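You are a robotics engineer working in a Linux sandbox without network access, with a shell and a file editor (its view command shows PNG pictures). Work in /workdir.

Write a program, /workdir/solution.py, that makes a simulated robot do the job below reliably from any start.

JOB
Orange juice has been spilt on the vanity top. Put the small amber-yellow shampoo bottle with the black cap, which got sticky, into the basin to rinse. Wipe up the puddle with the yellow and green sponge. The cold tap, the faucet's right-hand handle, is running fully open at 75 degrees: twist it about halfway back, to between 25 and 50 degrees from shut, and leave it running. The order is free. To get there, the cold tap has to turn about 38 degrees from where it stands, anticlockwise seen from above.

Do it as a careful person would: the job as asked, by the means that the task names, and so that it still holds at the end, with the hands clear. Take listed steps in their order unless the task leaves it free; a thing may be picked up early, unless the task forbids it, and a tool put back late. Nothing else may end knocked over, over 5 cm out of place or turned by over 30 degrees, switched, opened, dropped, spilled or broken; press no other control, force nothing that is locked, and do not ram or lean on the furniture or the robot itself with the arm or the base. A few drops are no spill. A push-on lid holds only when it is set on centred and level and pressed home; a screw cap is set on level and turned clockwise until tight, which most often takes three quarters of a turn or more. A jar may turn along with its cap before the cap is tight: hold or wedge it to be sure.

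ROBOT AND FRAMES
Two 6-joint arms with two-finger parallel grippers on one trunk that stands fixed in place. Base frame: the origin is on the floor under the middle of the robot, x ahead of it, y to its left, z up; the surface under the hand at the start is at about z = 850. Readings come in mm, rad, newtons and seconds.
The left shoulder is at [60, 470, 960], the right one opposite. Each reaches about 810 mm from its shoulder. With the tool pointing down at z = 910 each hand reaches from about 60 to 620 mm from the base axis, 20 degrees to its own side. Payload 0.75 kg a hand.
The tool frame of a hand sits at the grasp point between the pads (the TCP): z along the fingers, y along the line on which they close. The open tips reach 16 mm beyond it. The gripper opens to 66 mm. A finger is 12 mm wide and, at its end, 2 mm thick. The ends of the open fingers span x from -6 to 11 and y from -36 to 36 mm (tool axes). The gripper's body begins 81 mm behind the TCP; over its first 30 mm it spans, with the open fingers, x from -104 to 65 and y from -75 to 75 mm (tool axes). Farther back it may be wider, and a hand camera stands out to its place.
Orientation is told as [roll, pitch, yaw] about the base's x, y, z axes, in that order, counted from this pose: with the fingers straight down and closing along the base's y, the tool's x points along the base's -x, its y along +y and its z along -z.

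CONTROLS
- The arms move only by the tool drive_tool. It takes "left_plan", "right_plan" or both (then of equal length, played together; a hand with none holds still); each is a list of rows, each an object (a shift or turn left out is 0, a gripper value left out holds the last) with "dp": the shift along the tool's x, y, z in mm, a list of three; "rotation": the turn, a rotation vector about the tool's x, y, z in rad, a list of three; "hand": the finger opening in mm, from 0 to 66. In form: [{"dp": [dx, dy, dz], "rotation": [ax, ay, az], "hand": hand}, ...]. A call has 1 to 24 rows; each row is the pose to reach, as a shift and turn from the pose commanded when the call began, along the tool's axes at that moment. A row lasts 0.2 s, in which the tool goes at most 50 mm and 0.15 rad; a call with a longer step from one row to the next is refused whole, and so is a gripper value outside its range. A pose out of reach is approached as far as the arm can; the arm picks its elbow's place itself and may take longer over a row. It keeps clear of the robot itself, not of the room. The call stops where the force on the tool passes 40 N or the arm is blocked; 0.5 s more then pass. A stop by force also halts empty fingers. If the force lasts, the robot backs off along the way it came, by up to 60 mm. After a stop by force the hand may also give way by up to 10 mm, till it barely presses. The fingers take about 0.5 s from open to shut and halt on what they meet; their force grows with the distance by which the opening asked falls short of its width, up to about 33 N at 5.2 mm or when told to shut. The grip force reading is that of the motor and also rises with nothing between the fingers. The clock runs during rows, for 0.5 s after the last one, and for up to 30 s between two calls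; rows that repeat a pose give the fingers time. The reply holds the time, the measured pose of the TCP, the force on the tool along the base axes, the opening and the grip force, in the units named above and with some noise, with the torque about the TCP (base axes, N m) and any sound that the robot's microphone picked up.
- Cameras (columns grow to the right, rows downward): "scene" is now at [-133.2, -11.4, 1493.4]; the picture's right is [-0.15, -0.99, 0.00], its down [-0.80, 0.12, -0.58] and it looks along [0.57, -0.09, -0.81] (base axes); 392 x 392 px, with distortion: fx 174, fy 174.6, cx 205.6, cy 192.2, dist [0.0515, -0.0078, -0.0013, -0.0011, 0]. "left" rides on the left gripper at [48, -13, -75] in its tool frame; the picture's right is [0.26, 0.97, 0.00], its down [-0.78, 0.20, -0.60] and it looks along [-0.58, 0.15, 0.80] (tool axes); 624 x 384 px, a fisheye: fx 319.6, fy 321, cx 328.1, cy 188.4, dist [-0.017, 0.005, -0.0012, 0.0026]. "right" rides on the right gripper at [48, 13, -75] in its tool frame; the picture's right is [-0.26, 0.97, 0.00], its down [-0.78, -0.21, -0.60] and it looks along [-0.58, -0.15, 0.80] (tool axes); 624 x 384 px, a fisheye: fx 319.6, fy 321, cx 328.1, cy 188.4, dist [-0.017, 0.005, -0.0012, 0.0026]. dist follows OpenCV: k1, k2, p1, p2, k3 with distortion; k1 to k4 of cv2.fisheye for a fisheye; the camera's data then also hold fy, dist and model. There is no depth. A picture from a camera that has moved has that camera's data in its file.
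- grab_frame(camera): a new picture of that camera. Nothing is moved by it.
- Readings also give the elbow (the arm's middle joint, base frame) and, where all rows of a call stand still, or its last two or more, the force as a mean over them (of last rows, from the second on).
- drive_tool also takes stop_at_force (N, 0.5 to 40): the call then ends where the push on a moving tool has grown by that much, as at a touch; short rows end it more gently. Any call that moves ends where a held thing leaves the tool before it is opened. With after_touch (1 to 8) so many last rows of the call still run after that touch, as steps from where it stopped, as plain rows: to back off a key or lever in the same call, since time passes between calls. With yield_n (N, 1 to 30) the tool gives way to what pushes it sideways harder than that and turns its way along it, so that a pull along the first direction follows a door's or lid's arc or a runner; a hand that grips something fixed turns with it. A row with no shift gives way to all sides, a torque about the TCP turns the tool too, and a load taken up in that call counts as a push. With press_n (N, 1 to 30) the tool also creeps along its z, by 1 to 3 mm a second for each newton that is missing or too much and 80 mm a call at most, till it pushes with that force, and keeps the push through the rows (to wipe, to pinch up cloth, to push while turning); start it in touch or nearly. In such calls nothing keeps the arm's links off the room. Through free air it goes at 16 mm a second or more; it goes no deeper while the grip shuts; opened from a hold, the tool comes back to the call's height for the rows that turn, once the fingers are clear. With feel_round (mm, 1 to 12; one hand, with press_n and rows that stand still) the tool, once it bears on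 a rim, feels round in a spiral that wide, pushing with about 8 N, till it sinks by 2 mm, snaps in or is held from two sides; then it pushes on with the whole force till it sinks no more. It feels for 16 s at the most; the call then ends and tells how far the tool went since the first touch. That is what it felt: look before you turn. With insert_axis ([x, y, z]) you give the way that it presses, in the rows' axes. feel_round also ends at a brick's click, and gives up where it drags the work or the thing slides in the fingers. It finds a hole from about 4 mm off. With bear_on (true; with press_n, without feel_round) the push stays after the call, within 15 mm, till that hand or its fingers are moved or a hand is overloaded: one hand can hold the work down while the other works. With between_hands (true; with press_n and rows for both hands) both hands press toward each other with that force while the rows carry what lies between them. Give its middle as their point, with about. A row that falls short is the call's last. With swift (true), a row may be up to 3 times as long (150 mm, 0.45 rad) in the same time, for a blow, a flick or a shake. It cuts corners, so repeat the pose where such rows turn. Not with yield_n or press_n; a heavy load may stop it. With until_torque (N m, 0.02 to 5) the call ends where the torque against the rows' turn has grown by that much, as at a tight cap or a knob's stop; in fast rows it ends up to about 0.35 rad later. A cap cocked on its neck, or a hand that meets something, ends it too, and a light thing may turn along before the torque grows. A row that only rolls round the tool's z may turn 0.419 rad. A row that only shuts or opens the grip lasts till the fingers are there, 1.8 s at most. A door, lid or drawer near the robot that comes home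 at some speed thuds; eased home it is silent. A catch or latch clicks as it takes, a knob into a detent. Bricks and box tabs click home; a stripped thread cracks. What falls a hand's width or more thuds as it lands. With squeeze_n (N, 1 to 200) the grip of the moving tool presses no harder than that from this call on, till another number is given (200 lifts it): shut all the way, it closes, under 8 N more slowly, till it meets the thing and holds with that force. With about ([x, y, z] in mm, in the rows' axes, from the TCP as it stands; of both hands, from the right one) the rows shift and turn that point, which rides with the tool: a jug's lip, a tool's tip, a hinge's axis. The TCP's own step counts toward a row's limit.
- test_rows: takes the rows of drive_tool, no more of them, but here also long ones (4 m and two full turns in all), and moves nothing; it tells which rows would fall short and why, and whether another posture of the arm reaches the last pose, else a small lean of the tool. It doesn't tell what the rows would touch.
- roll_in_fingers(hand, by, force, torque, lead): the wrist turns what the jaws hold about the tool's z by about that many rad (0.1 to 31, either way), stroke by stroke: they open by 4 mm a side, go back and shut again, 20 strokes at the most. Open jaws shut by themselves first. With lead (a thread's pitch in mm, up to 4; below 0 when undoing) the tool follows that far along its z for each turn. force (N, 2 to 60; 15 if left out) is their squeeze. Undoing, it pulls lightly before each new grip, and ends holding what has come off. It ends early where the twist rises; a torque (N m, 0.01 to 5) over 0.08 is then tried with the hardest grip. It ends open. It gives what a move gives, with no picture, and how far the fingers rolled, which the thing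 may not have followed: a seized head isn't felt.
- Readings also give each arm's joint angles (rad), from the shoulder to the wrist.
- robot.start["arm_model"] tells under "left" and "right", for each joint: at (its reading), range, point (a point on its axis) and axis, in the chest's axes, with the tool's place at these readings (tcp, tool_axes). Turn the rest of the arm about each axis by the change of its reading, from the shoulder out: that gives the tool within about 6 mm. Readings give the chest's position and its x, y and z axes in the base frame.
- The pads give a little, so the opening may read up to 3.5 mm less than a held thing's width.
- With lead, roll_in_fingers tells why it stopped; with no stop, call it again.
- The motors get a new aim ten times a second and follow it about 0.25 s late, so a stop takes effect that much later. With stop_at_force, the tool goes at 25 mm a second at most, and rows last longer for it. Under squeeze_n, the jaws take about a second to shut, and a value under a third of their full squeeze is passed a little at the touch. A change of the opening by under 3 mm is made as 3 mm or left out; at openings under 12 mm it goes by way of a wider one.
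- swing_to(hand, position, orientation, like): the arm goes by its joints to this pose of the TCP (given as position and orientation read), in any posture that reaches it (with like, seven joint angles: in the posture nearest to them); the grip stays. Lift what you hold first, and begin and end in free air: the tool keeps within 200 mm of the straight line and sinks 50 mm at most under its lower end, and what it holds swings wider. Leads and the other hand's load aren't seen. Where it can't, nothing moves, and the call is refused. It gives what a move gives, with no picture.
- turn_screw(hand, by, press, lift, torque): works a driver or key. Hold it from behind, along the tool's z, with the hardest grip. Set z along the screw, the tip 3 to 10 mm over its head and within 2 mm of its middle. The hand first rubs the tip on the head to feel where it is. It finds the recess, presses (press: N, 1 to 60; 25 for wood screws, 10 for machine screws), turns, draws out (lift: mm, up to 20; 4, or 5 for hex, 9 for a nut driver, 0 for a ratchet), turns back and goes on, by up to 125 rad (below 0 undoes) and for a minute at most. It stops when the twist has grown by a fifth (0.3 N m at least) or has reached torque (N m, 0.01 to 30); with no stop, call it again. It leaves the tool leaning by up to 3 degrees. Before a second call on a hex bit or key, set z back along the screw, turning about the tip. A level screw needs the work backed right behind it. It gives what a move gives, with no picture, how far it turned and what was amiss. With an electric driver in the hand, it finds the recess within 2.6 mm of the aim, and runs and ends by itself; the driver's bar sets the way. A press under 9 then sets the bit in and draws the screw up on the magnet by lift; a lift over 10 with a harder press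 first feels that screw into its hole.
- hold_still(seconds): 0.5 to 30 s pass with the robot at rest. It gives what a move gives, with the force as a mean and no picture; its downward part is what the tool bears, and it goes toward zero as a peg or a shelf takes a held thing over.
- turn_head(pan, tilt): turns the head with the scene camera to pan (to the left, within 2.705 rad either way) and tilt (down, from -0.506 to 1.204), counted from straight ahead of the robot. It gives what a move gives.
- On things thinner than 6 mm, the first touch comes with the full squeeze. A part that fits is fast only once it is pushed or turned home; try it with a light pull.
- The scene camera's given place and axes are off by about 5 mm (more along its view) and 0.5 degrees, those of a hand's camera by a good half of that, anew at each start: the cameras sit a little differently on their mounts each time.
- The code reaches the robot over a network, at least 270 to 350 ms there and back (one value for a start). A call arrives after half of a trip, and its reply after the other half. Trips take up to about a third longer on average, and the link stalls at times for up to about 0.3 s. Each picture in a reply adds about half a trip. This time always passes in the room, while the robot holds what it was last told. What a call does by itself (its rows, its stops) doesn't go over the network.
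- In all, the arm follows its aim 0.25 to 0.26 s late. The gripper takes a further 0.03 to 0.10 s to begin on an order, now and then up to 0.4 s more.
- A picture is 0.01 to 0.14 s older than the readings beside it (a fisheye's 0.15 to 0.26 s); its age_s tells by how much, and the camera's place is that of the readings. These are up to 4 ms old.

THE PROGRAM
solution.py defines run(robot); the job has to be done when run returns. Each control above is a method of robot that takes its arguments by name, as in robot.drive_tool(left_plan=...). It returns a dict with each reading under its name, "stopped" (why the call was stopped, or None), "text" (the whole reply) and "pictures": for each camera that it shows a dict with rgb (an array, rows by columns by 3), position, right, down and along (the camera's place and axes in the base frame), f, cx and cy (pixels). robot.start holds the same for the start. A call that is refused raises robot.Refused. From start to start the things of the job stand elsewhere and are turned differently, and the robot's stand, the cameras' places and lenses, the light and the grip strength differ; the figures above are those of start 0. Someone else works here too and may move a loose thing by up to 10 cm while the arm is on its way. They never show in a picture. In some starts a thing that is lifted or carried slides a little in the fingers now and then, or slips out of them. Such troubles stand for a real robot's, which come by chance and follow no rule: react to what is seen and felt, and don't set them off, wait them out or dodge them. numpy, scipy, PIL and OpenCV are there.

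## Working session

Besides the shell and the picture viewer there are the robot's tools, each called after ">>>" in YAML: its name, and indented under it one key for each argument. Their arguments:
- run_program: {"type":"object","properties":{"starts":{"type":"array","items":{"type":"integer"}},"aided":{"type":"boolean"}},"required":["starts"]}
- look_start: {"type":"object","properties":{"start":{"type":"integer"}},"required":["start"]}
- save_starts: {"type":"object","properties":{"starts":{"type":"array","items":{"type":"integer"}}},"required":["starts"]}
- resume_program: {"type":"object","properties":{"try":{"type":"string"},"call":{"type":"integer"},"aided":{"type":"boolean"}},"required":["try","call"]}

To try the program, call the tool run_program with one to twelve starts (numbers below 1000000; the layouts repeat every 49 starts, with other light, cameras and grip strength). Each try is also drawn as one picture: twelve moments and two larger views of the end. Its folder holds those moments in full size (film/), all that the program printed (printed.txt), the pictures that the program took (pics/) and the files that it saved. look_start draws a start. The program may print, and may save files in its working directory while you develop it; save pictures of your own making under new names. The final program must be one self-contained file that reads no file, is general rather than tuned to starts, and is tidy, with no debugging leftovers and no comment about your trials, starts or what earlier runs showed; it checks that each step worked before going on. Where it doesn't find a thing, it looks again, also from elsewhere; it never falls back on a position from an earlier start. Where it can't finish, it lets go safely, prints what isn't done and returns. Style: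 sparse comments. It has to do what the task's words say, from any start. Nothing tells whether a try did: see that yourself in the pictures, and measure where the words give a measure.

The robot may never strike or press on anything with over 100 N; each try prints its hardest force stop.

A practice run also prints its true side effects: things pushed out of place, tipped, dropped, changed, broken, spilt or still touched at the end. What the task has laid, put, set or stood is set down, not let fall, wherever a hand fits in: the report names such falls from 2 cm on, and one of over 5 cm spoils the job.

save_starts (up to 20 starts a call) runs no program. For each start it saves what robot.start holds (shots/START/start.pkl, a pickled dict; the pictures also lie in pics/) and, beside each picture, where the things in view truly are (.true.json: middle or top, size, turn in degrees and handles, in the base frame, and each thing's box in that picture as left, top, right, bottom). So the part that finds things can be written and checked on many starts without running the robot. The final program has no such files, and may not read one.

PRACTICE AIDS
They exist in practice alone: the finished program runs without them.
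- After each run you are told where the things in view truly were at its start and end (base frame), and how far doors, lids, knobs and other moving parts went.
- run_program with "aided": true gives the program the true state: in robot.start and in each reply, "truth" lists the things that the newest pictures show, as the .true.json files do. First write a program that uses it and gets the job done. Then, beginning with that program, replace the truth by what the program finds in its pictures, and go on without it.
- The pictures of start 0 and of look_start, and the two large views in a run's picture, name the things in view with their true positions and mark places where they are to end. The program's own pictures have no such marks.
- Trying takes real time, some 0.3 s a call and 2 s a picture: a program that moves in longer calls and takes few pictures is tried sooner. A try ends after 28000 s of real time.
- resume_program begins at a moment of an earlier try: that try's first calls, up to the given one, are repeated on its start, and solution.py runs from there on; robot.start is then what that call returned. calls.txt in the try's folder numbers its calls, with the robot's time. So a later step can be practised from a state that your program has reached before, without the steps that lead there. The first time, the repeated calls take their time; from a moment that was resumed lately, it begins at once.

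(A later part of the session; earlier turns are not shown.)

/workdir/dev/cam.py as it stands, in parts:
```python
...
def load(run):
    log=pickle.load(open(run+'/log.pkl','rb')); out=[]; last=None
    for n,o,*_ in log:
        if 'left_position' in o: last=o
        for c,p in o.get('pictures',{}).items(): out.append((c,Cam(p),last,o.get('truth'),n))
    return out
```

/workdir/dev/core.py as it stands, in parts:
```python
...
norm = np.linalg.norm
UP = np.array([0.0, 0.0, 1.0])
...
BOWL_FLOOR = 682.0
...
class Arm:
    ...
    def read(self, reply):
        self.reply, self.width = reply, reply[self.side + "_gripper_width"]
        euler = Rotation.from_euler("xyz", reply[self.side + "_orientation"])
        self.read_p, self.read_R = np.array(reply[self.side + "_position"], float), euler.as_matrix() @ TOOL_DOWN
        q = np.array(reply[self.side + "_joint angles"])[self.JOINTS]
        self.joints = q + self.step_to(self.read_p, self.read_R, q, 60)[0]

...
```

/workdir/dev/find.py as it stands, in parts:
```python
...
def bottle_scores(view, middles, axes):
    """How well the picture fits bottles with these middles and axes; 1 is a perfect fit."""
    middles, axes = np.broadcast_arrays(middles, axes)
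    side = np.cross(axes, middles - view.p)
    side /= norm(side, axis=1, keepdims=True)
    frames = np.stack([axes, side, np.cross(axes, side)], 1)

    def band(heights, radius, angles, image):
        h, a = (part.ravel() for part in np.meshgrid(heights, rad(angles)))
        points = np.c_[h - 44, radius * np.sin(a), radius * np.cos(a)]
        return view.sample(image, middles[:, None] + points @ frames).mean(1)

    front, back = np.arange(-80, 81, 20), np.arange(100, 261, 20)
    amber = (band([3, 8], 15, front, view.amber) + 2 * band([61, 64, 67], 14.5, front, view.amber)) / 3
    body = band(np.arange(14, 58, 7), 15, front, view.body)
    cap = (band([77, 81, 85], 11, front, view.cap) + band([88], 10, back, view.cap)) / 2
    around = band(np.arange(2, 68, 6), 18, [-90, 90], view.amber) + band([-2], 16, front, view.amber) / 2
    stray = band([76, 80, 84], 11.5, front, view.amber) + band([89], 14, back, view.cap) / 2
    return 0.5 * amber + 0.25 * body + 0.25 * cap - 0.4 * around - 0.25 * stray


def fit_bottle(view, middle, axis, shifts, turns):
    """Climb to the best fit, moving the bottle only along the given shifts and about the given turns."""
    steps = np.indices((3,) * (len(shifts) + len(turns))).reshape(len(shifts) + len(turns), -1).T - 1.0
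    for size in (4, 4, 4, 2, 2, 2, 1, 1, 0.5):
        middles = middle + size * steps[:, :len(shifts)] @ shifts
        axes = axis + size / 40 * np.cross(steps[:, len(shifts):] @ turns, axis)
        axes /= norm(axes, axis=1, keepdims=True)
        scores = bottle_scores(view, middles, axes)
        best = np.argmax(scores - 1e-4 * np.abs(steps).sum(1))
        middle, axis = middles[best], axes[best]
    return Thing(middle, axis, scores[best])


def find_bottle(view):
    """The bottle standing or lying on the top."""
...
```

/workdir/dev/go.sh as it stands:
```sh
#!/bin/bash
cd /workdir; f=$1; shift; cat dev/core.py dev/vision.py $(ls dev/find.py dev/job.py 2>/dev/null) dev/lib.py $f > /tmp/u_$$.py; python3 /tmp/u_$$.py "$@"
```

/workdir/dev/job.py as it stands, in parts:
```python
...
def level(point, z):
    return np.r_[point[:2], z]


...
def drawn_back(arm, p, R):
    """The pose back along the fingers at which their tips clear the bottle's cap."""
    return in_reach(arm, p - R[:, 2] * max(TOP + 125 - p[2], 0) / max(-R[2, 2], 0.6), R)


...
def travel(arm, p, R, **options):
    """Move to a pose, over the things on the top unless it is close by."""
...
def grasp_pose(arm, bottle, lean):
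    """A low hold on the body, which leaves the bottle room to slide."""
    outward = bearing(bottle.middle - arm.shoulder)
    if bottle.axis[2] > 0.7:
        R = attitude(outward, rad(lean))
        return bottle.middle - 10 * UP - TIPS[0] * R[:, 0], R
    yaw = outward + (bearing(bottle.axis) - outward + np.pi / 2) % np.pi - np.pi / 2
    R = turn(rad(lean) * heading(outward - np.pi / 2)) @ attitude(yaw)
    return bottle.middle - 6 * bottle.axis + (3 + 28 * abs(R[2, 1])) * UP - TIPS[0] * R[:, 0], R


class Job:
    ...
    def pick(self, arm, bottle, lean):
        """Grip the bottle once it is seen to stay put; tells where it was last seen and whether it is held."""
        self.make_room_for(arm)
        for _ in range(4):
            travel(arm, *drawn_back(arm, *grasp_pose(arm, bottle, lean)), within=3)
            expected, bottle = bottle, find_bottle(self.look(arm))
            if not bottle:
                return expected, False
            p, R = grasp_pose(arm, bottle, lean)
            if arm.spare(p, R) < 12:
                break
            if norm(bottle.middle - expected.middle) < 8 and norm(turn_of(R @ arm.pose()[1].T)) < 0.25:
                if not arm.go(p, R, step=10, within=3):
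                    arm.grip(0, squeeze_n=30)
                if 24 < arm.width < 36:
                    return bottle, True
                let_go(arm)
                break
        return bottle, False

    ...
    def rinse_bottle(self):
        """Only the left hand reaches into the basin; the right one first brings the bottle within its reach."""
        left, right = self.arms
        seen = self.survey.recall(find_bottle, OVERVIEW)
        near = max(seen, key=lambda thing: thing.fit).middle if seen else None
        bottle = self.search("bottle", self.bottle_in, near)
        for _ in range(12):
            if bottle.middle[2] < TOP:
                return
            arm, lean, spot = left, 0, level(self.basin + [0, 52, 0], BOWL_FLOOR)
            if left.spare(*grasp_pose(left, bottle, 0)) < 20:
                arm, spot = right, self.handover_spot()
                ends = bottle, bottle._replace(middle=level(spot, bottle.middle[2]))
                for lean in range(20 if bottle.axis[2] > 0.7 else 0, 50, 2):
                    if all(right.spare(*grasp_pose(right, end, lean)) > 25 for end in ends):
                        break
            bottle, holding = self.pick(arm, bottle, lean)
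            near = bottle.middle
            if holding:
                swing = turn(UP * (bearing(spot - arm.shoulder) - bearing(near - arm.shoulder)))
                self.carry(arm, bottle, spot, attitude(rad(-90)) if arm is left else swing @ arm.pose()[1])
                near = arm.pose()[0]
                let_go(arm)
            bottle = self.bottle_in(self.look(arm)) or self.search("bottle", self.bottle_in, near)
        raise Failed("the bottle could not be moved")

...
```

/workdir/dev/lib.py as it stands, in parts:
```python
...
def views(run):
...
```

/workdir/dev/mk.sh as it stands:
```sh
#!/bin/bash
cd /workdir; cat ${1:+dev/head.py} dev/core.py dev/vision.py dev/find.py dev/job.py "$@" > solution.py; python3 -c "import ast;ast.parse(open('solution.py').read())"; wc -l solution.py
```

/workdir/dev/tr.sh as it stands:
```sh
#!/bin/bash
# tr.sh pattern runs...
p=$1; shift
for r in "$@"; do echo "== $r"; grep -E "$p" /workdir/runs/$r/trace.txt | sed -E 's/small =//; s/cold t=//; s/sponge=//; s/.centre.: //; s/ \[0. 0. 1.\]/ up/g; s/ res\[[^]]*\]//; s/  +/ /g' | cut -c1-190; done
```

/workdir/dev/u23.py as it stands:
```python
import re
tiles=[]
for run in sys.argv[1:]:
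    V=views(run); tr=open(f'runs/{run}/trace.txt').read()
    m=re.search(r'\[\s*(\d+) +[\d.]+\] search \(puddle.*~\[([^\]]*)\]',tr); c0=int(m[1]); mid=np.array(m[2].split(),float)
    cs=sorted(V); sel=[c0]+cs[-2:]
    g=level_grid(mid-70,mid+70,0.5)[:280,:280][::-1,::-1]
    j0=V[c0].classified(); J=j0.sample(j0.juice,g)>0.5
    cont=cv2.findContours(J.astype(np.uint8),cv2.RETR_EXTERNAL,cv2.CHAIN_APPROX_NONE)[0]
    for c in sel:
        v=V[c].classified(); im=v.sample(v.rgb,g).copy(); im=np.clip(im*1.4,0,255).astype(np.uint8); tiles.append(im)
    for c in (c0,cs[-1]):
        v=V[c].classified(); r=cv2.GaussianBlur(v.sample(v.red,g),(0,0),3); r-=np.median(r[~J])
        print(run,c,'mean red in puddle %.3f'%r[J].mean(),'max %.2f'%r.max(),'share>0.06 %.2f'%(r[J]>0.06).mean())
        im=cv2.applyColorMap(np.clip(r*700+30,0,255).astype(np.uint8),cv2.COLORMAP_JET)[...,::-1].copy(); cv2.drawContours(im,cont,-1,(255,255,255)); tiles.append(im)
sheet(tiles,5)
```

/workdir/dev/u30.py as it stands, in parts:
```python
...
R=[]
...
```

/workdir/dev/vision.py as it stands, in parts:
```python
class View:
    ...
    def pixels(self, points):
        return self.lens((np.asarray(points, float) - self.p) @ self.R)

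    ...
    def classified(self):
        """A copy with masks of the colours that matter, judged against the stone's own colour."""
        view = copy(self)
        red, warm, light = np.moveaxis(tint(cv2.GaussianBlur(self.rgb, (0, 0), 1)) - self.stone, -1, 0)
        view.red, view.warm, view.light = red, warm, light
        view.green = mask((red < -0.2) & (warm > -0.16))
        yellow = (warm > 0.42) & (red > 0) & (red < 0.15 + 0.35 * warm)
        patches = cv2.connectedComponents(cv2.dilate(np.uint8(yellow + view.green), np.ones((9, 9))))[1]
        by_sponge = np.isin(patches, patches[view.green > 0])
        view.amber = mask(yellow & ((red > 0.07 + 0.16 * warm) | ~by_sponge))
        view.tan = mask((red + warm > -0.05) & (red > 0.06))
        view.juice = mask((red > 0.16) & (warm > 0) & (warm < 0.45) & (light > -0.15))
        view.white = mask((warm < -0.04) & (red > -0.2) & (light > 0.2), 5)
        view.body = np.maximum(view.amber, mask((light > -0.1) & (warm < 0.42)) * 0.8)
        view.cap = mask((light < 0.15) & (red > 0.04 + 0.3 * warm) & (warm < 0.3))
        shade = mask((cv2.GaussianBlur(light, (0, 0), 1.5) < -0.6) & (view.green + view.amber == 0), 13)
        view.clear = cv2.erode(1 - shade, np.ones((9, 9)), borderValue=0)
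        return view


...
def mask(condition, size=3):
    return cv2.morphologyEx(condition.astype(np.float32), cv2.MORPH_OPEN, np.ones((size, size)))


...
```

```bash
cd /workdir && python3 - <<'EOF'
s=open('dev/vision.py').read()
old="""        view.body = np.maximum(view.amber, mask((light > -0.1) & (warm < 0.42)) * 0.8)
"""
new="""        view.body = np.maximum(view.amber, mask((light > -0.1) & (warm < 0.42)) * 0.8)
        view.lit_body = np.maximum(view.amber, mask(cv2.GaussianBlur(light, (0, 0), 2) > 0.4, 5))
"""
assert old in s; open('dev/vision.py','w').write(s.replace(old,new))
s=open('dev/find.py').read()
a=s.index("    amber = (band([3, 8]"); b=s.index("def fit_bottle")
new='''    foot, shoulder = band([3, 8], 15, front, view.amber), band([61, 64, 67], 14.5, front, view.amber)
    cap = band([77, 81, 85], 11, front, view.cap)
    if axes[0, 2] < 0.7:
        body = band(range(14, 58, 7), 15, front, view.lit_body)
        stray = band(range(2, 68, 6), 19, [-90, 90], view.lit_body) + band([76, 80, 84], 11.5, front, view.lit_body)
        return 0.2 * foot + 0.1 * shoulder + 0.42 * body + 0.25 * cap - 0.25 * stray
    body = band(range(14, 58, 7), 15, front, view.body)
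    cap = (cap + band([88], 10, back, view.cap)) / 2
    around = band(range(2, 68, 6), 18, [-90, 90], view.amber) + band([-2], 16, front, view.amber) / 2
    stray = band([76, 80, 84], 11.5, front, view.amber) + band([89], 14, back, view.cap) / 2
    return foot / 6 + shoulder / 3 + 0.25 * body + 0.25 * cap - 0.4 * around - 0.25 * stray


'''
s=s[:a]+new+s[b:]
s=s.replace('''"""How well the picture fits bottles with these middles and axes; 1 is a perfect fit."""''','''"""How well the picture fits bottles, all standing or all lying, with these middles and axes; 1 at best."""''')
open('dev/find.py','w').write(s)

s=open('dev/job.py').read()
old="""            travel(arm, *drawn_back(arm, *grasp_pose(arm, bottle, lean)), within=3)
"""
new="""            p, R = grasp_pose(arm, bottle, lean)
            travel(arm, *drawn_back(arm, p + 15 * R[:, 0], R), within=3)
"""
assert old in s; s=s.replace(old,new)
s=s.replace("(3 + 28 * abs(R[2, 1])) * UP","(6 + 20 * abs(R[2, 1])) * UP")
old="""            arm, lean, spot = left, 0, level(self.basin + [0, 52, 0], BOWL_FLOOR)
"""
new="""            beside_stopper = [0, 55, 0] if bottle.axis[2] > 0.7 else [-15, 70, 0]
            arm, lean, spot = left, 0, level(self.basin + beside_stopper, BOWL_FLOOR)
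"""
assert old in s; s=s.replace(old,new)
open('dev/job.py','w').write(s)
EOF
cat > dev/u31.py <<'EOF'
import glob
n=0;miss=0
for f in sorted(glob.glob('/tmp/v_*')):
    run=f[7:-4]; V=views(run)
    for c in sorted(V):
        t=V[c].T.get('small shampoo bottle')
        if not t or V[c].width<60: continue
        tc=np.array(t['centre'])
        if 900<tc[2]: continue
        v=V[c].classified(); b=find_bottle(v); d=norm(tc-v.p); px=v.pixels(tc); n+=1
        if b and norm(b.middle-tc)>14: print('WRONG',run,c,'d%.0f'%d,b,norm(b.middle-tc))
        if not b and d<300 and tc[2]>800 and 0<px[0]<624 and 0<px[1]<384: print('miss',run,c,'d%.0f'%d,px)
print(n)
EOF
dev/go.sh dev/u31.py
```

```text
WRONG 021_start10 4 d396 Thing(middle=array([ 368.2, -126. ,  866. ]), axis=array([ 0.3, -1. ,  0. ]), fit=np.float32(0.76547813)) 44.81861287360068
miss 021_start10 6 d257 [458.8   7.8]
miss 022_start12 -1 d286 [202.5 157.9]
WRONG 023_start15 8 d374 Thing(middle=array([ 470. , -183.7,  866. ]), axis=array([ 0.2, -1. ,  0. ]), fit=np.float32(0.71557724)) 43.76252457877181
miss 023_start16 26 d222 [405.6  13.7]
miss 023_start19 2 d266 [432.  100.7]
miss 023_start19 21 d183 [182.2   1.8]
358
```

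```bash
cd /workdir && cat tab.py | head -20; python3 - <<'EOF'
import json,glob,numpy as np
for s in range(30):
    T={}
    for f in glob.glob(f'shots/{s}/**/*.true.json',recursive=True):
        d=json.load(open(f)); d=d.get('things',d) if isinstance(d,dict) else d
        for t in d: T[t['name']]=t
    b=T.get('small shampoo bottle',{}).get('centre'); sp=T.get('sponge',{}); ba=T['basin']['top']
    c=np.array(sp['corners']) if sp else None
    print(s,'basin',ba[:2],'bottle',b and b[:2],'sponge',sp and sp['centre'][:2],sp and round(np.degrees(np.arctan2(*(c[2]-c[1])[[1,0]]))%180), 'dist',b and sp and round(np.hypot(*(np.array(b)-sp['centre'])[:2])))
EOF
```

```text
import json,pickle,numpy as np
for s in range(30):
    t=json.load(open(f'shots/{s}/pics/000_scene.true.json'))['things']
    d=pickle.load(open(f'shots/{s}/start.pkl','rb'))
    T={x['name']:x for x in t}
    b=T.get('small shampoo bottle',{}); sp=T.get('sponge',{}); tp=T.get('cold tap',{}); ba=T.get('basin',{})
    c=np.array(sp['corners']); e=c[1]-c[0]; e2=c[2]-c[1]
    print(s,'bot',b.get('centre'),b.get('size'),'sp',sp.get('centre'),sp.get('top_z'),'%.0f %.0f %.0f'%(np.hypot(*e[:2]),np.hypot(*e2[:2]),np.degrees(np.arctan2(e[1],e[0]))),'tap',tp.get('pivot'),tp.get('handles'),tp.get('now'),'basin',ba.get('top'),ba.get('yaw'),[k for k in T if k not in('small shampoo bottle','sponge','cold tap','basin','lid')],d['head pan, tilt'])
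0 basin [513.0, 220.0] bottle [477.0, -236.0] sponge [608.0, -70.0] 80 dist 211
1 basin [513.0, 270.0] bottle [452.0, -236.0] sponge [402.0, -27.0] 64 dist 215
2 basin [513.0, 220.0] bottle [329.0, -92.0] sponge [420.0, -117.0] 66 dist 94
3 basin [513.0, 270.0] bottle [363.0, -263.0] sponge [348.0, -92.0] 57 dist 172
4 basin [513.0, 270.0] bottle [352.0, -176.0] sponge [401.0, -56.0] 83 dist 130
5 basin [513.0, 270.0] bottle [363.0, -268.0] sponge [390.0, -88.0] 25 dist 182
6 basin [513.0, 220.0] bottle [432.0, -309.0] sponge [442.0, -77.0] 75 dist 232
7 basin [513.0, 270.0] bottle [413.0, -69.0] sponge [515.0, -26.0] 49 dist 111
8 basin [513.0, 220.0] bottle [514.0, -119.0] sponge [421.0, -95.0] 40 dist 96
9 basin [513.0, 220.0] bottle [331.0, -193.0] sponge [561.0, -82.0] 68 dist 255
10 basin [513.0, 270.0] bottle [361.0, -91.0] sponge [525.0, -30.0] 58 dist 175
11 basin [513.0, 270.0] bottle [415.0, -170.0] sponge [384.0, -21.0] 32 dist 152
12 basin [513.0, 270.0] bottle [413.0, -245.0] sponge [399.0, -122.0] 21 dist 124
13 basin [513.0, 220.0] bottle [358.0, -289.0] sponge [411.0, -84.0] 10 dist 212
14 basin [513.0, 270.0] bottle [374.0, -250.0] sponge [347.0, -51.0] 4 dist 201
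15 basin [513.0, 270.0] bottle [463.0, -150.0] sponge [412.0, -44.0] 1 dist 118
16 basin [513.0, 270.0] bottle [401.0, -115.0] sponge [434.0, -32.0] 75 dist 89
17 basin [513.0, 270.0] bottle [492.0, -37.0] sponge [371.0, -33.0] 34 dist 121
18 basin [563.0, 270.0] bottle [410.0, -152.0] sponge [629.0, -21.0] 20 dist 255
19 basin [513.0, 270.0] bottle [366.0, -238.0] sponge [419.0, -104.0] 52 dist 144
20 basin [513.0, 270.0] bottle [469.0, -253.0] sponge [358.0, -23.0] 85 dist 255
21 basin [513.0, 270.0] bottle [334.0, -141.0] sponge [506.0, -43.0] 87 dist 198
22 basin [513.0, 270.0] bottle [345.0, -163.0] sponge [542.0, -33.0] 66 dist 236
23 basin [513.0, 270.0] bottle [389.0, -205.0] sponge [354.0, -40.0] 18 dist 169
24 basin [513.0, 270.0] bottle [365.0, -189.0] sponge [383.0, -48.0] 69 dist 142
25 basin [513.0, 270.0] bottle [373.0, -48.0] sponge [467.0, -50.0] 77 dist 94
26 basin [513.0, 270.0] bottle [425.0, -136.0] sponge [430.0, -33.0] 56 dist 103
27 basin [513.0, 270.0] bottle [415.0, -211.0] sponge [454.0, -40.0] 4 dist 175
28 basin [513.0, 270.0] bottle [386.0, -186.0] sponge [421.0, -47.0] 60 dist 143
29 basin [513.0, 270.0] bottle [322.0, -48.0] sponge [420.0, -42.0] 11 dist 98
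```

```bash
cd /workdir && dev/mk.sh dev/trace.py
```

```text
1038 solution.py
```

>>> run_program:
  starts: [6,16,25,29]
  aided: true

```text
start 6: the program ran to its end; ended at 349 s after 206 calls; force stops 0; side effects: none; picture: runs/024_start6/film.png
truly, at the start (base frame, mm): small shampoo bottle middle [432.0, -309.0, 893.0], turned -25.0 degrees; basin top [513.0, 220.0, 682.0], turned -90.0 degrees; sponge middle [442.0, -77.0, 866.0]; cold tap middle [720.0, 160.0, 915.0], turned to 75.0 degrees (shut 0.0, open 75.0); lid middle [432.0, -309.0, 932.0], turned -25.0 degrees; drain stopper middle [513.0, 220.0, 694.0], slid to 0.0 (shut 0.0, open 10.0)
truly, at the end (base frame, mm): small shampoo bottle middle [508.0, 274.0, 725.0], turned -14.0 degrees; basin top [513.0, 220.0, 682.0], turned -90.0 degrees; sponge middle [433.0, -80.0, 866.0]; cold tap middle [727.0, 148.0, 915.0], turned to 43.4 degrees (shut 0.0, open 75.0); lid middle [508.0, 274.0, 764.0], turned -14.0 degrees; drain stopper middle [513.0, 220.0, 694.0], slid to 0.0 (shut 0.0, open 10.0); hot tap middle [745.0, 304.0, 915.0], turned to 0.0 degrees (shut 0.0, open 75.0)
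truly, parts that move: cold tap turns from 0 (shut) to 75 (open) degrees: 75 at the start, 43.4 to 75 on the way, 43.4 at the end; drain stopper slides from 0 (shut) to 10 (open) mm: 0 at the start, 0 to 0 on the way, 0 at the end; hot tap turns from 0 (shut) to 75 (open) degrees: 0 at the start, 0 to 0 on the way, 0 at the end; sanitiser pump slides from 0 (shut) to 13 (open) mm: -0 at the start, -0 to -0 on the way, -0 at the end; drain knob slides from 0 (shut) to 30 (open) mm: -0 at the start, -0 to -0 on the way, -0 at the end
[206 348.7] END cpu 48

start 16: the program ran to its end; ended at 377 s after 213 calls; force stops 0; side effects: none; picture: runs/024_start16/film.png
truly, at the start (base frame, mm): small shampoo bottle middle [401.0, -115.0, 893.0], turned -135.0 degrees; basin top [513.0, 270.0, 682.0], turned -90.0 degrees; sponge middle [434.0, -32.0, 866.0]; cold tap middle [720.0, 210.0, 915.0], turned to 75.0 degrees (shut 0.0, open 75.0); lid middle [401.0, -115.0, 932.0], turned -135.0 degrees
truly, at the end (base frame, mm): small shampoo bottle middle [512.0, 316.0, 725.0], turned -165.0 degrees; basin top [513.0, 270.0, 682.0], turned -90.0 degrees; sponge middle [424.0, -34.0, 866.0]; cold tap middle [729.0, 196.0, 915.0], turned to 36.6 degrees (shut 0.0, open 75.0); lid middle [512.0, 316.0, 764.0], turned -165.0 degrees; drain stopper middle [513.0, 270.0, 694.0], slid to 0.0 (shut 0.0, open 10.0); hot tap middle [745.0, 354.0, 915.0], turned to 0.0 degrees (shut 0.0, open 75.0)
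truly, parts that move: cold tap turns from 0 (shut) to 75 (open) degrees: 75 at the start, 36.6 to 75 on the way, 36.6 at the end; drain stopper slides from 0 (shut) to 10 (open) mm: 0 at the start, 0 to 0 on the way, 0 at the end; sanitiser pump slides from 0 (shut) to 13 (open) mm: -0 at the start, -0 to -0 on the way, -0 at the end; drain knob slides from 0 (shut) to 30 (open) mm: -0 at the start, -0 to -0 on the way, -0 at the end; hot tap turns from 0 (shut) to 75 (open) degrees: 0 at the start, 0 to 0 on the way, 0 at the end
[213 376.8] END cpu 51

start 25: the program ran to its end; ended at 339 s after 197 calls; force stops 0; side effects: none; picture: runs/024_start25/film.png
truly, at the start (base frame, mm): small shampoo bottle middle [373.0, -48.0, 893.0], turned 145.0 degrees; basin top [513.0, 270.0, 682.0], turned -90.0 degrees; sponge middle [467.0, -50.0, 866.0]; cold tap middle [720.0, 210.0, 915.0], turned to 75.0 degrees (shut 0.0, open 75.0); lid middle [373.0, -48.0, 932.0], turned 145.0 degrees; drain stopper middle [513.0, 270.0, 694.0], slid to 0.0 (shut 0.0, open 10.0)
truly, at the end (base frame, mm): small shampoo bottle middle [509.0, 318.0, 725.0], turned 123.0 degrees; basin top [513.0, 270.0, 682.0], turned -90.0 degrees; sponge middle [458.0, -50.0, 866.0]; cold tap middle [728.0, 197.0, 915.0], turned to 39.2 degrees (shut 0.0, open 75.0); lid middle [509.0, 318.0, 764.0], turned 123.0 degrees; drain stopper middle [513.0, 270.0, 694.0], slid to 0.0 (shut 0.0, open 10.0); hot tap middle [745.0, 354.0, 915.0], turned to 0.0 degrees (shut 0.0, open 75.0)
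truly, parts that move: cold tap turns from 0 (shut) to 75 (open) degrees: 75 at the start, 39.2 to 75 on the way, 39.2 at the end; drain stopper slides from 0 (shut) to 10 (open) mm: 0 at the start, 0 to 0 on the way, 0 at the end; sanitiser pump slides from 0 (shut) to 13 (open) mm: -0 at the start, -0 to -0 on the way, -0 at the end; drain knob slides from 0 (shut) to 30 (open) mm: -0 at the start, -0 to -0 on the way, -0 at the end; hot tap turns from 0 (shut) to 75 (open) degrees: 0 at the start, 0 to 0 on the way, 0 at the end
[197 338.5] END cpu 47

start 29: the program ran to its end; ended at 351 s after 200 calls; force stops 0; side effects: none; picture: runs/024_start29/film.png
truly, at the start (base frame, mm): small shampoo bottle middle [322.0, -48.0, 893.0], turned 136.0 degrees; basin top [513.0, 270.0, 682.0], turned -90.0 degrees; sponge middle [420.0, -42.0, 866.0]; cold tap middle [720.0, 210.0, 915.0], turned to 75.0 degrees (shut 0.0, open 75.0); lid middle [322.0, -48.0, 932.0], turned 136.0 degrees; drain stopper middle [513.0, 270.0, 694.0], slid to 0.0 (shut 0.0, open 10.0); hot tap middle [745.0, 354.0, 915.0], turned to 0.0 degrees (shut 0.0, open 75.0); drain knob middle [774.0, 278.0, 930.0], slid to -0.0 (shut 0.0, open 30.0); sanitiser pump middle [763.0, 62.0, 1059.0], slid to -0.0 (shut 0.0, open 13.0)
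truly, at the end (base frame, mm): small shampoo bottle middle [509.0, 324.0, 725.0], turned 108.0 degrees; basin top [513.0, 270.0, 682.0], turned -90.0 degrees; sponge middle [413.0, -41.0, 866.0]; cold tap middle [729.0, 196.0, 915.0], turned to 38.4 degrees (shut 0.0, open 75.0); lid middle [509.0, 324.0, 764.0], turned 108.0 degrees; drain stopper middle [513.0, 270.0, 694.0], slid to 0.0 (shut 0.0, open 10.0); hot tap middle [745.0, 354.0, 915.0], turned to 0.0 degrees (shut 0.0, open 75.0)
truly, parts that move: cold tap turns from 0 (shut) to 75 (open) degrees: 75 at the start, 38.4 to 75 on the way, 38.4 at the end; drain stopper slides from 0 (shut) to 10 (open) mm: 0 at the start, 0 to 0 on the way, 0 at the end; hot tap turns from 0 (shut) to 75 (open) degrees: 0 at the start, 0 to 0 on the way, 0 at the end; drain knob slides from 0 (shut) to 30 (open) mm: -0 at the start, -0 to -0 on the way, -0 at the end; sanitiser pump slides from 0 (shut) to 13 (open) mm: -0 at the start, -0 to -0 on the way, -0 at the end
[200 351.0] END cpu 47
```

```bash
cd /workdir; R="024_start6 024_start16 024_start25 024_start29"; dev/tr.sh 'get_bear|measure_tap|push_lever|pick|carry|near_bottle|bottle_in|SLID|lowered|STOP|unmatched|inhand' $R; dev/go.sh dev/u23.py $R
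```

```text
== 024_start6
[ 8 13.5] get_bearings () -> None [508. 220. 850.][array([ 0. , 0. , 0.2, -0.2, 0.2, -2.1]), array([-0.1, -0.4, 0.7, 0.7, -1.1, -3.7])]
[ 15 26.7] measure_tap ([740. 167. 927.]) -> ([737.5 166.5 927. ] 75.5) {[720.0, 160.0, 915.0], 'now': 75.0}
[ 28 47.6] push_lever ([737.5 166.5 927. ] 177.5 226.0) -> 224.6 
[ 35 58.6] measure_tap ([737.5 166.5 927. ]) -> ([739. 166. 927.] 44.5) {[727.0, 148.0, 915.0], 'now': 43.4}
[ 38 66.1] bottle_in (view(m1 p[ 386.7 -308. 1006.4])) -> T([ 432.6 -307.7 894. ] up 0.85) {[432.0, -309.0, 893.0], 'tilt': 0}
[ 41 70.6] near_bottle T([ 432.3 -307.6 894. ] up 0.92) {[432.0, -309.0, 893.0], 'tilt': 0}
[ 44 78.2] pick (R T([ 432.6 -307.7 894. ] up 0.85) 20) -> (T([ 432.3 -307.6 894. ] up 0.92) True) {[431.0, -308.0, 893.0], 'tilt': 1}
[ 45 78.2] inhand right w 29.4 tool [ 1.3 -1.5 -9.1] {[431.0, -308.0, 893.0], 'tilt': 1}
[ 47 81.0] inhand right w 29.4 tool [ 0.9 -1.7 -9.5] {[430.0, -309.0, 936.0], 'tilt': 1}
[ 49 84.3] inhand right w 29.4 tool [ 1.5 -1. -9.1] {[411.0, -233.0, 939.0], 'tilt': 0}
[ 51 87.3] inhand right w 29.4 tool [ 1.3 -1.2 -9.2] {[386.0, -156.0, 936.0], 'tilt': 0}
[ 53 90.4] inhand right w 29.4 tool [ 1.2 -0.3 -9.4] {[363.0, -79.0, 937.0], 'tilt': 1}
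[ 55 93.3] inhand right w 29.4 tool [ 0.4 -1.3 -9. ] {[341.0, -3.0, 938.0], 'tilt': 0}
[ 57 96.4] inhand right w 29.4 tool [ 0.9 -1.2 -9.8] {[317.0, 75.0, 937.0], 'tilt': 0}
[ 65 108.2] lowered [ 1.1 1.6 -0.4] [-6.3, -17.0, 8.7] w 29.4 {[318.0, 76.0, 893.0], 'tilt': 0}
[ 65 108.2] carry (R T([ 432.3 -307.6 894. ] up 0.92) [318. 75. 850.] R(yaw65 lean20)) -> None {[318.0, 76.0, 893.0], 'tilt': 0}
[ 69 113.3] near_bottle T([318.5 77.4 894. ] up 0.91) {[318.0, 76.0, 893.0], 'tilt': 0}
[ 69 113.3] bottle_in (view(m1 p[299.5 42.6 966.2])) -> T([318.5 77.4 894. ] up 0.91) {[318.0, 76.0, 893.0], 'tilt': 0}
[ 75 127.1] near_bottle T([318.4 75.6 894. ] up 0.86) {[318.0, 76.0, 893.0], 'tilt': 0}
[ 78 133.9] pick (L T([318.5 77.4 894. ] up 0.91) 0) -> (T([318.4 75.6 894. ] up 0.86) True) {[318.0, 76.0, 893.0], 'tilt': 0}
[ 79 133.9] inhand left w 29.4 tool [ 3.9 -0.3 -10.7] {[318.0, 76.0, 893.0], 'tilt': 0}
[ 82 137.6] inhand left w 29.4 tool [ 3.3 0.3 -10.6] {[318.0, 77.0, 937.0], 'tilt': 0}
[ 84 140.7] inhand left w 29.4 tool [ 4. 0.2 -11.1] {[368.0, 126.0, 940.0], 'tilt': 1}
[ 95 158.5] lowered [ 3.4 -1.1 -1.7] [4.5, -0.3, 21.3] w 29.4 {[512.0, 274.0, 725.0], 'tilt': 0}
[ 95 158.5] carry (L T([318.4 75.6 894. ] up 0.86) [508. 275. 682.] R(yaw-90 lean0)) -> None {[512.0, 274.0, 725.0], 'tilt': 0}
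[ 99 165.9] bottle_in (view(m1 p[505.8 272.9 968.9])) -> T([506.9 274.5 727. ] up 1.00) {[508.0, 274.0, 725.0], 'tilt': 0}
== 024_start16
[ 8 14.8] get_bearings () -> None [504. 264. 850.][array([ 0.6, 0. , 0.4, -1.5, 0.5, -0.3]), array([-0. , -0.3, 0.6, 0.6, -0.5, -1. ])]
[ 15 28.4] measure_tap ([736. 211. 927.]) -> ([736.5 217.5 927. ] 74.0) {[720.0, 210.0, 915.0], 'now': 75.0}
[ 27 48.2] push_lever ([736.5 217.5 927. ] 179.0 226.0) -> 227.4 
[ 34 59.9] measure_tap ([736.5 217.5 927. ]) -> ([736. 217.5 927. ] 36.0) {[729.0, 196.0, 915.0], 'now': 36.6}
[ 37 68.7] bottle_in (view(m1 p[ 354.7 -124.1 1004.7])) -> T([ 399.5 -112.6 894. ] up 0.87) {[401.0, -115.0, 893.0], 'tilt': 0}
[ 39 72.6] near_bottle T([ 398.5 -113.2 894. ] up 0.92) {[401.0, -115.0, 893.0], 'tilt': 0}
[ 41 79.0] pick (R T([ 399.5 -112.6 894. ] up 0.87) 20) -> (T([ 398.5 -113.2 894. ] up 0.92) True) {[402.0, -114.0, 894.0], 'tilt': 1}
[ 42 79.0] inhand right w 30.0 tool [ 0.9 -2.6 -7.5] {[401.0, -114.0, 893.0], 'tilt': 0}
[ 45 83.0] inhand right w 30.0 tool [-0.1 -2.6 -7.8] {[403.0, -113.0, 938.0], 'tilt': 1}
[ 47 86.5] inhand right w 29.5 tool [ 0.8 -2.6 -7.4] {[373.0, -49.0, 941.0], 'tilt': 1}
[ 49 89.9] inhand right w 30.4 tool [ 1.2 -2.6 -7.1] {[345.0, 13.0, 936.0], 'tilt': 1}
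[ 51 93.0] inhand right w 29.3 tool [ 1.6 -2.8 -7.6] {[317.0, 80.0, 936.0], 'tilt': 1}
[ 58 103.3] lowered [1. 1.4 0.7] [1.4, 1.8, 10.7] w 29.3 {[318.0, 80.0, 893.0], 'tilt': 0}
[ 58 103.3] carry (R T([ 398.5 -113.2 894. ] up 0.92) [314. 79. 850.] R(yaw65 lean21)) -> None {[318.0, 80.0, 893.0], 'tilt': 0}
[ 62 109.0] near_bottle T([315.4 81.9 894. ] up 0.94) {[318.0, 80.0, 893.0], 'tilt': 0}
[ 62 109.0] bottle_in (view(m1 p[305. 51.6 962.2])) -> T([315.4 81.9 894. ] up 0.94) {[318.0, 80.0, 893.0], 'tilt': 0}
[ 67 121.7] near_bottle T([315.5 80.2 894. ] up 0.78) {[318.0, 80.0, 893.0], 'tilt': 0}
[ 69 128.1] pick (L T([315.4 81.9 894. ] up 0.94) 0) -> (T([315.5 80.2 894. ] up 0.78) True) {[316.0, 79.0, 893.0], 'tilt': 1}
[ 70 128.1] inhand left w 29.5 tool [ 0.5 2.4 -9.1] {[316.0, 79.0, 893.0], 'tilt': 1}
[ 73 131.9] inhand left w 29.4 tool [-0.5 2. 5.2] {[317.0, 78.0, 922.0], 'tilt': 2}
[ 73 131.9] SLID
[ 79 142.0] lowered [ 1.4 -0.8 16.5] [4.9, -4.5, 23.2] w 29.3 {[317.0, 79.0, 893.0], 'tilt': 1}
[ 79 142.0] carry (L T([315.5 80.2 894. ] up 0.78) [504. 319. 682.] R(yaw-90 lean0)) -> None {[317.0, 79.0, 893.0], 'tilt': 1}
[ 83 147.5] near_bottle T([315. 78.7 894. ] up 0.80) {[317.0, 79.0, 893.0], 'tilt': 0}
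[ 83 147.5] bottle_in (view(m1 p[313.7 79.4 956.6])) -> T([315. 78.7 894. ] up 0.80) {[317.0, 79.0, 893.0], 'tilt': 0}
[ 85 150.6] near_bottle T([314.6 79.8 894. ] up 0.78) {[317.0, 79.0, 893.0], 'tilt': 0}
[ 88 157.9] pick (L T([315. 78.7 894. ] up 0.80) 0) -> (T([314.6 79.8 894. ] up 0.78) True) {[318.0, 80.0, 893.0], 'tilt': 1}
[ 89 157.9] inhand left w 29.3 tool [ 1.1 1.9 -9.2] {[318.0, 80.0, 893.0], 'tilt': 1}
[ 92 161.8] inhand left w 29.3 tool [ 1.2 2. -9.2] {[317.0, 79.0, 937.0], 'tilt': 1}
[ 94 164.8] inhand left w 29.3 tool [ 1.1 2.7 -9.5] {[367.0, 142.0, 938.0], 'tilt': 1}
[102 179.1] lowered [ 4.4 -2. 15.5] [7.7, -3.6, 20.7] w 29.1 {[512.0, 317.0, 725.0], 'tilt': 0}
[102 179.1] carry (L T([314.6 79.8 894. ] up 0.78) [504. 319. 682.] R(yaw-90 lean0)) -> None {[512.0, 317.0, 725.0], 'tilt': 0}
[106 186.5] bottle_in (view(m1 p[500.5 317.1 955.4])) -> T([509.5 311.8 727. ] up 1.00) {[512.0, 316.0, 725.0], 'tilt': 0}
== 024_start25
[ 8 14.5] get_bearings () -> None [508. 260. 850.][array([-0.5, -0.2, 0.1, 2.1, -0.5, 1.7]), array([-0.1, -0. , 0.3, -0.8, 1. , 0. ])]
[ 15 27.2] measure_tap ([740. 207. 927.]) -> ([740.5 209. 927. ] 76.5) {[720.0, 210.0, 915.0], 'now': 75.0}
[ 31 51.3] push_lever ([740.5 209. 927. ] 176.5 226.0) -> 224.5 
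[ 38 62.8] measure_tap ([740.5 209. 927. ]) -> ([741. 211.5 927. ] 39.0) {[728.0, 197.0, 915.0], 'now': 39.2}
[ 41 72.0] bottle_in (view(m1 p[ 331.1 -75.6 1003.5])) -> T([373. -50.3 894. ] up 0.95) {[373.0, -48.0, 893.0], 'tilt': 0}
[ 44 77.0] near_bottle T([371.6 -50.8 894. ] up 0.90) {[373.0, -48.0, 893.0], 'tilt': 0}
[ 47 84.1] pick (R T([373. -50.3 894. ] up 0.95) 20) -> (T([371.6 -50.8 894. ] up 0.90) True) {[375.0, -49.0, 893.0], 'tilt': 1}
[ 48 84.1] inhand right w 30.1 tool [-3.8 1. -7.2] {[375.0, -49.0, 893.0], 'tilt': 0}
[ 51 87.9] inhand right w 30.1 tool [-3.3 0.5 -7.7] {[375.0, -50.0, 939.0], 'tilt': 1}
[ 53 91.2] inhand right w 30.1 tool [-3.2 1.1 -7.5] {[345.0, 13.0, 940.0], 'tilt': 1}
[ 55 94.5] inhand right w 30.1 tool [-3.4 1. -7.1] {[322.0, 74.0, 938.0], 'tilt': 1}
[ 62 105.2] lowered [ 1.2 2.6 -0.3] [5.1, 11.3, 17.6] w 30.1 {[321.0, 79.0, 893.0], 'tilt': 0}
[ 62 105.2] carry (R T([371.6 -50.8 894. ] up 0.90) [318. 75. 850.] R(yaw65 lean20)) -> None {[321.0, 79.0, 893.0], 'tilt': 0}
[ 66 111.3] near_bottle T([320.9 76.5 894. ] up 0.96) {[322.0, 79.0, 893.0], 'tilt': 0}
[ 66 111.3] bottle_in (view(m1 p[307.9 44.9 956.9])) -> T([320.9 76.5 894. ] up 0.96) {[322.0, 79.0, 893.0], 'tilt': 0}
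[ 71 123.5] near_bottle T([322.5 75.4 894. ] up 0.85) {[322.0, 79.0, 893.0], 'tilt': 0}
[ 73 129.7] pick (L T([320.9 76.5 894. ] up 0.96) 0) -> (T([322.5 75.4 894. ] up 0.85) True) {[322.0, 79.0, 893.0], 'tilt': 0}
[ 74 129.7] inhand left w 30.1 tool [ 5. 2.4 -9. ] {[322.0, 79.0, 893.0], 'tilt': 0}
[ 77 133.5] inhand left w 30.1 tool [ 5.2 1.7 -9.5] {[321.0, 79.0, 939.0], 'tilt': 0}
[ 79 136.8] inhand left w 30.1 tool [ 5.9 1.7 -9. ] {[370.0, 139.0, 939.0], 'tilt': 0}
[ 90 154.9] lowered [ 4.9 -1.9 0.6] [-11.9, 3.4, 24.8] w 30.1 {[512.0, 318.0, 725.0], 'tilt': 0}
[ 90 154.9] carry (L T([322.5 75.4 894. ] up 0.85) [508. 315. 682.] R(yaw-90 lean0)) -> None {[512.0, 318.0, 725.0], 'tilt': 0}
[ 94 161.5] bottle_in (view(m1 p[506.8 313.3 967.3])) -> T([508.6 313. 727. ] up 1.00) {[509.0, 318.0, 725.0], 'tilt': 0}
== 024_start29
[ 8 14.1] get_bearings () -> None [508. 264. 850.][array([ 1.2, 0.1, -0.1, -1.2, -0.8, 1.8]), array([ 0.6, 0.1, 0.1, -2.7, 1.2, 0. ])]
[ 15 26.8] measure_tap ([740. 211. 927.]) -> ([741.5 209.5 927. ] 75.0) {[720.0, 210.0, 915.0], 'now': 75.0}
[ 26 45.6] push_lever ([741.5 209.5 927. ] 178.0 226.0) -> 225.0 
[ 33 56.6] measure_tap ([741.5 209.5 927. ]) -> ([741.5 208. 927. ] 40.0) {[729.0, 196.0, 915.0], 'now': 38.4}
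[ 36 66.4] bottle_in (view(m1 p[ 285. -77.4 1006.3])) -> T([321.9 -50.3 894. ] up 0.95) {[322.0, -48.0, 893.0], 'tilt': 0}
[ 38 70.3] near_bottle T([320.9 -50.2 894. ] up 0.94) {[322.0, -48.0, 893.0], 'tilt': 0}
[ 40 76.8] pick (R T([321.9 -50.3 894. ] up 0.95) 20) -> (T([320.9 -50.2 894. ] up 0.94) True) {[323.0, -48.0, 893.0], 'tilt': 0}
[ 41 76.8] inhand right w 29.1 tool [-1.5 0.1 -6.1] {[323.0, -48.0, 893.0], 'tilt': 0}
[ 44 80.5] inhand right w 29.1 tool [-1.2 0.8 -6.2] {[323.0, -48.0, 937.0], 'tilt': 0}
[ 46 83.6] inhand right w 29.1 tool [-0.6 0.7 -6.4] {[319.0, 18.0, 941.0], 'tilt': 0}
[ 48 86.5] inhand right w 29.1 tool [-0.6 0.7 -5.7] {[318.0, 81.0, 936.0], 'tilt': 0}
[ 56 98.1] lowered [-0.4 2.4 0.5] [-1.8, -0.2, 13.0] w 29.1 {[318.0, 83.0, 893.0], 'tilt': 0}
[ 56 98.1] carry (R T([320.9 -50.2 894. ] up 0.94) [318. 79. 850.] R(yaw65 lean20)) -> None {[318.0, 83.0, 893.0], 'tilt': 0}
[ 60 103.1] near_bottle T([318.4 81.6 894. ] up 0.97) {[318.0, 83.0, 893.0], 'tilt': 0}
[ 60 103.1] bottle_in (view(m1 p[305. 44. 967.8])) -> T([318.4 81.6 894. ] up 0.97) {[318.0, 83.0, 893.0], 'tilt': 0}
[ 65 115.5] near_bottle T([318.8 78.1 894. ] up 0.84) {[318.0, 83.0, 893.0], 'tilt': 0}
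[ 67 122.4] pick (L T([318.4 81.6 894. ] up 0.97) 0) -> (T([318.8 78.1 894. ] up 0.84) True) {[317.0, 82.0, 893.0], 'tilt': 0}
[ 68 122.4] inhand left w 29.1 tool [ 6. 2.3 -9.8] {[317.0, 82.0, 893.0], 'tilt': 0}
[ 70 125.0] inhand left w 29.1 tool [ 5.6 2.1 -10. ] {[316.0, 82.0, 932.0], 'tilt': 1}
[ 72 128.3] inhand left w 29.1 tool [ 6.9 1.7 -9.6] {[366.0, 144.0, 937.0], 'tilt': 0}
[ 83 147.0] lowered [ 5.3 -1.5 -0.8] [-13.8, 5.2, 24.8] w 29.4 {[509.0, 324.0, 725.0], 'tilt': 0}
[ 83 147.0] carry (L T([318.8 78.1 894. ] up 0.84) [508. 319. 682.] R(yaw-90 lean0)) -> None {[509.0, 324.0, 725.0], 'tilt': 0}
[ 87 155.2] bottle_in (view(m1 p[504.7 316.2 953.1])) -> T([511.4 318.2 727. ] up 1.00) {[509.0, 324.0, 725.0], 'tilt': 0}
024_start6 103 mean red in puddle 0.274 max 0.33 share>0.06 1.00
024_start6 204 mean red in puddle 0.007 max 0.10 share>0.06 0.00
024_start16 110 mean red in puddle 0.286 max 0.35 share>0.06 1.00
024_start16 211 mean red in puddle 0.022 max 0.14 share>0.06 0.10
024_start25 98 mean red in puddle 0.249 max 0.30 share>0.06 1.00
024_start25 195 mean red in puddle 0.010 max 0.11 share>0.06 0.00
024_start29 91 mean red in puddle 0.277 max 0.34 share>0.06 1.00
024_start29 198 mean red in puddle 0.014 max 0.08 share>0.06 0.02
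```

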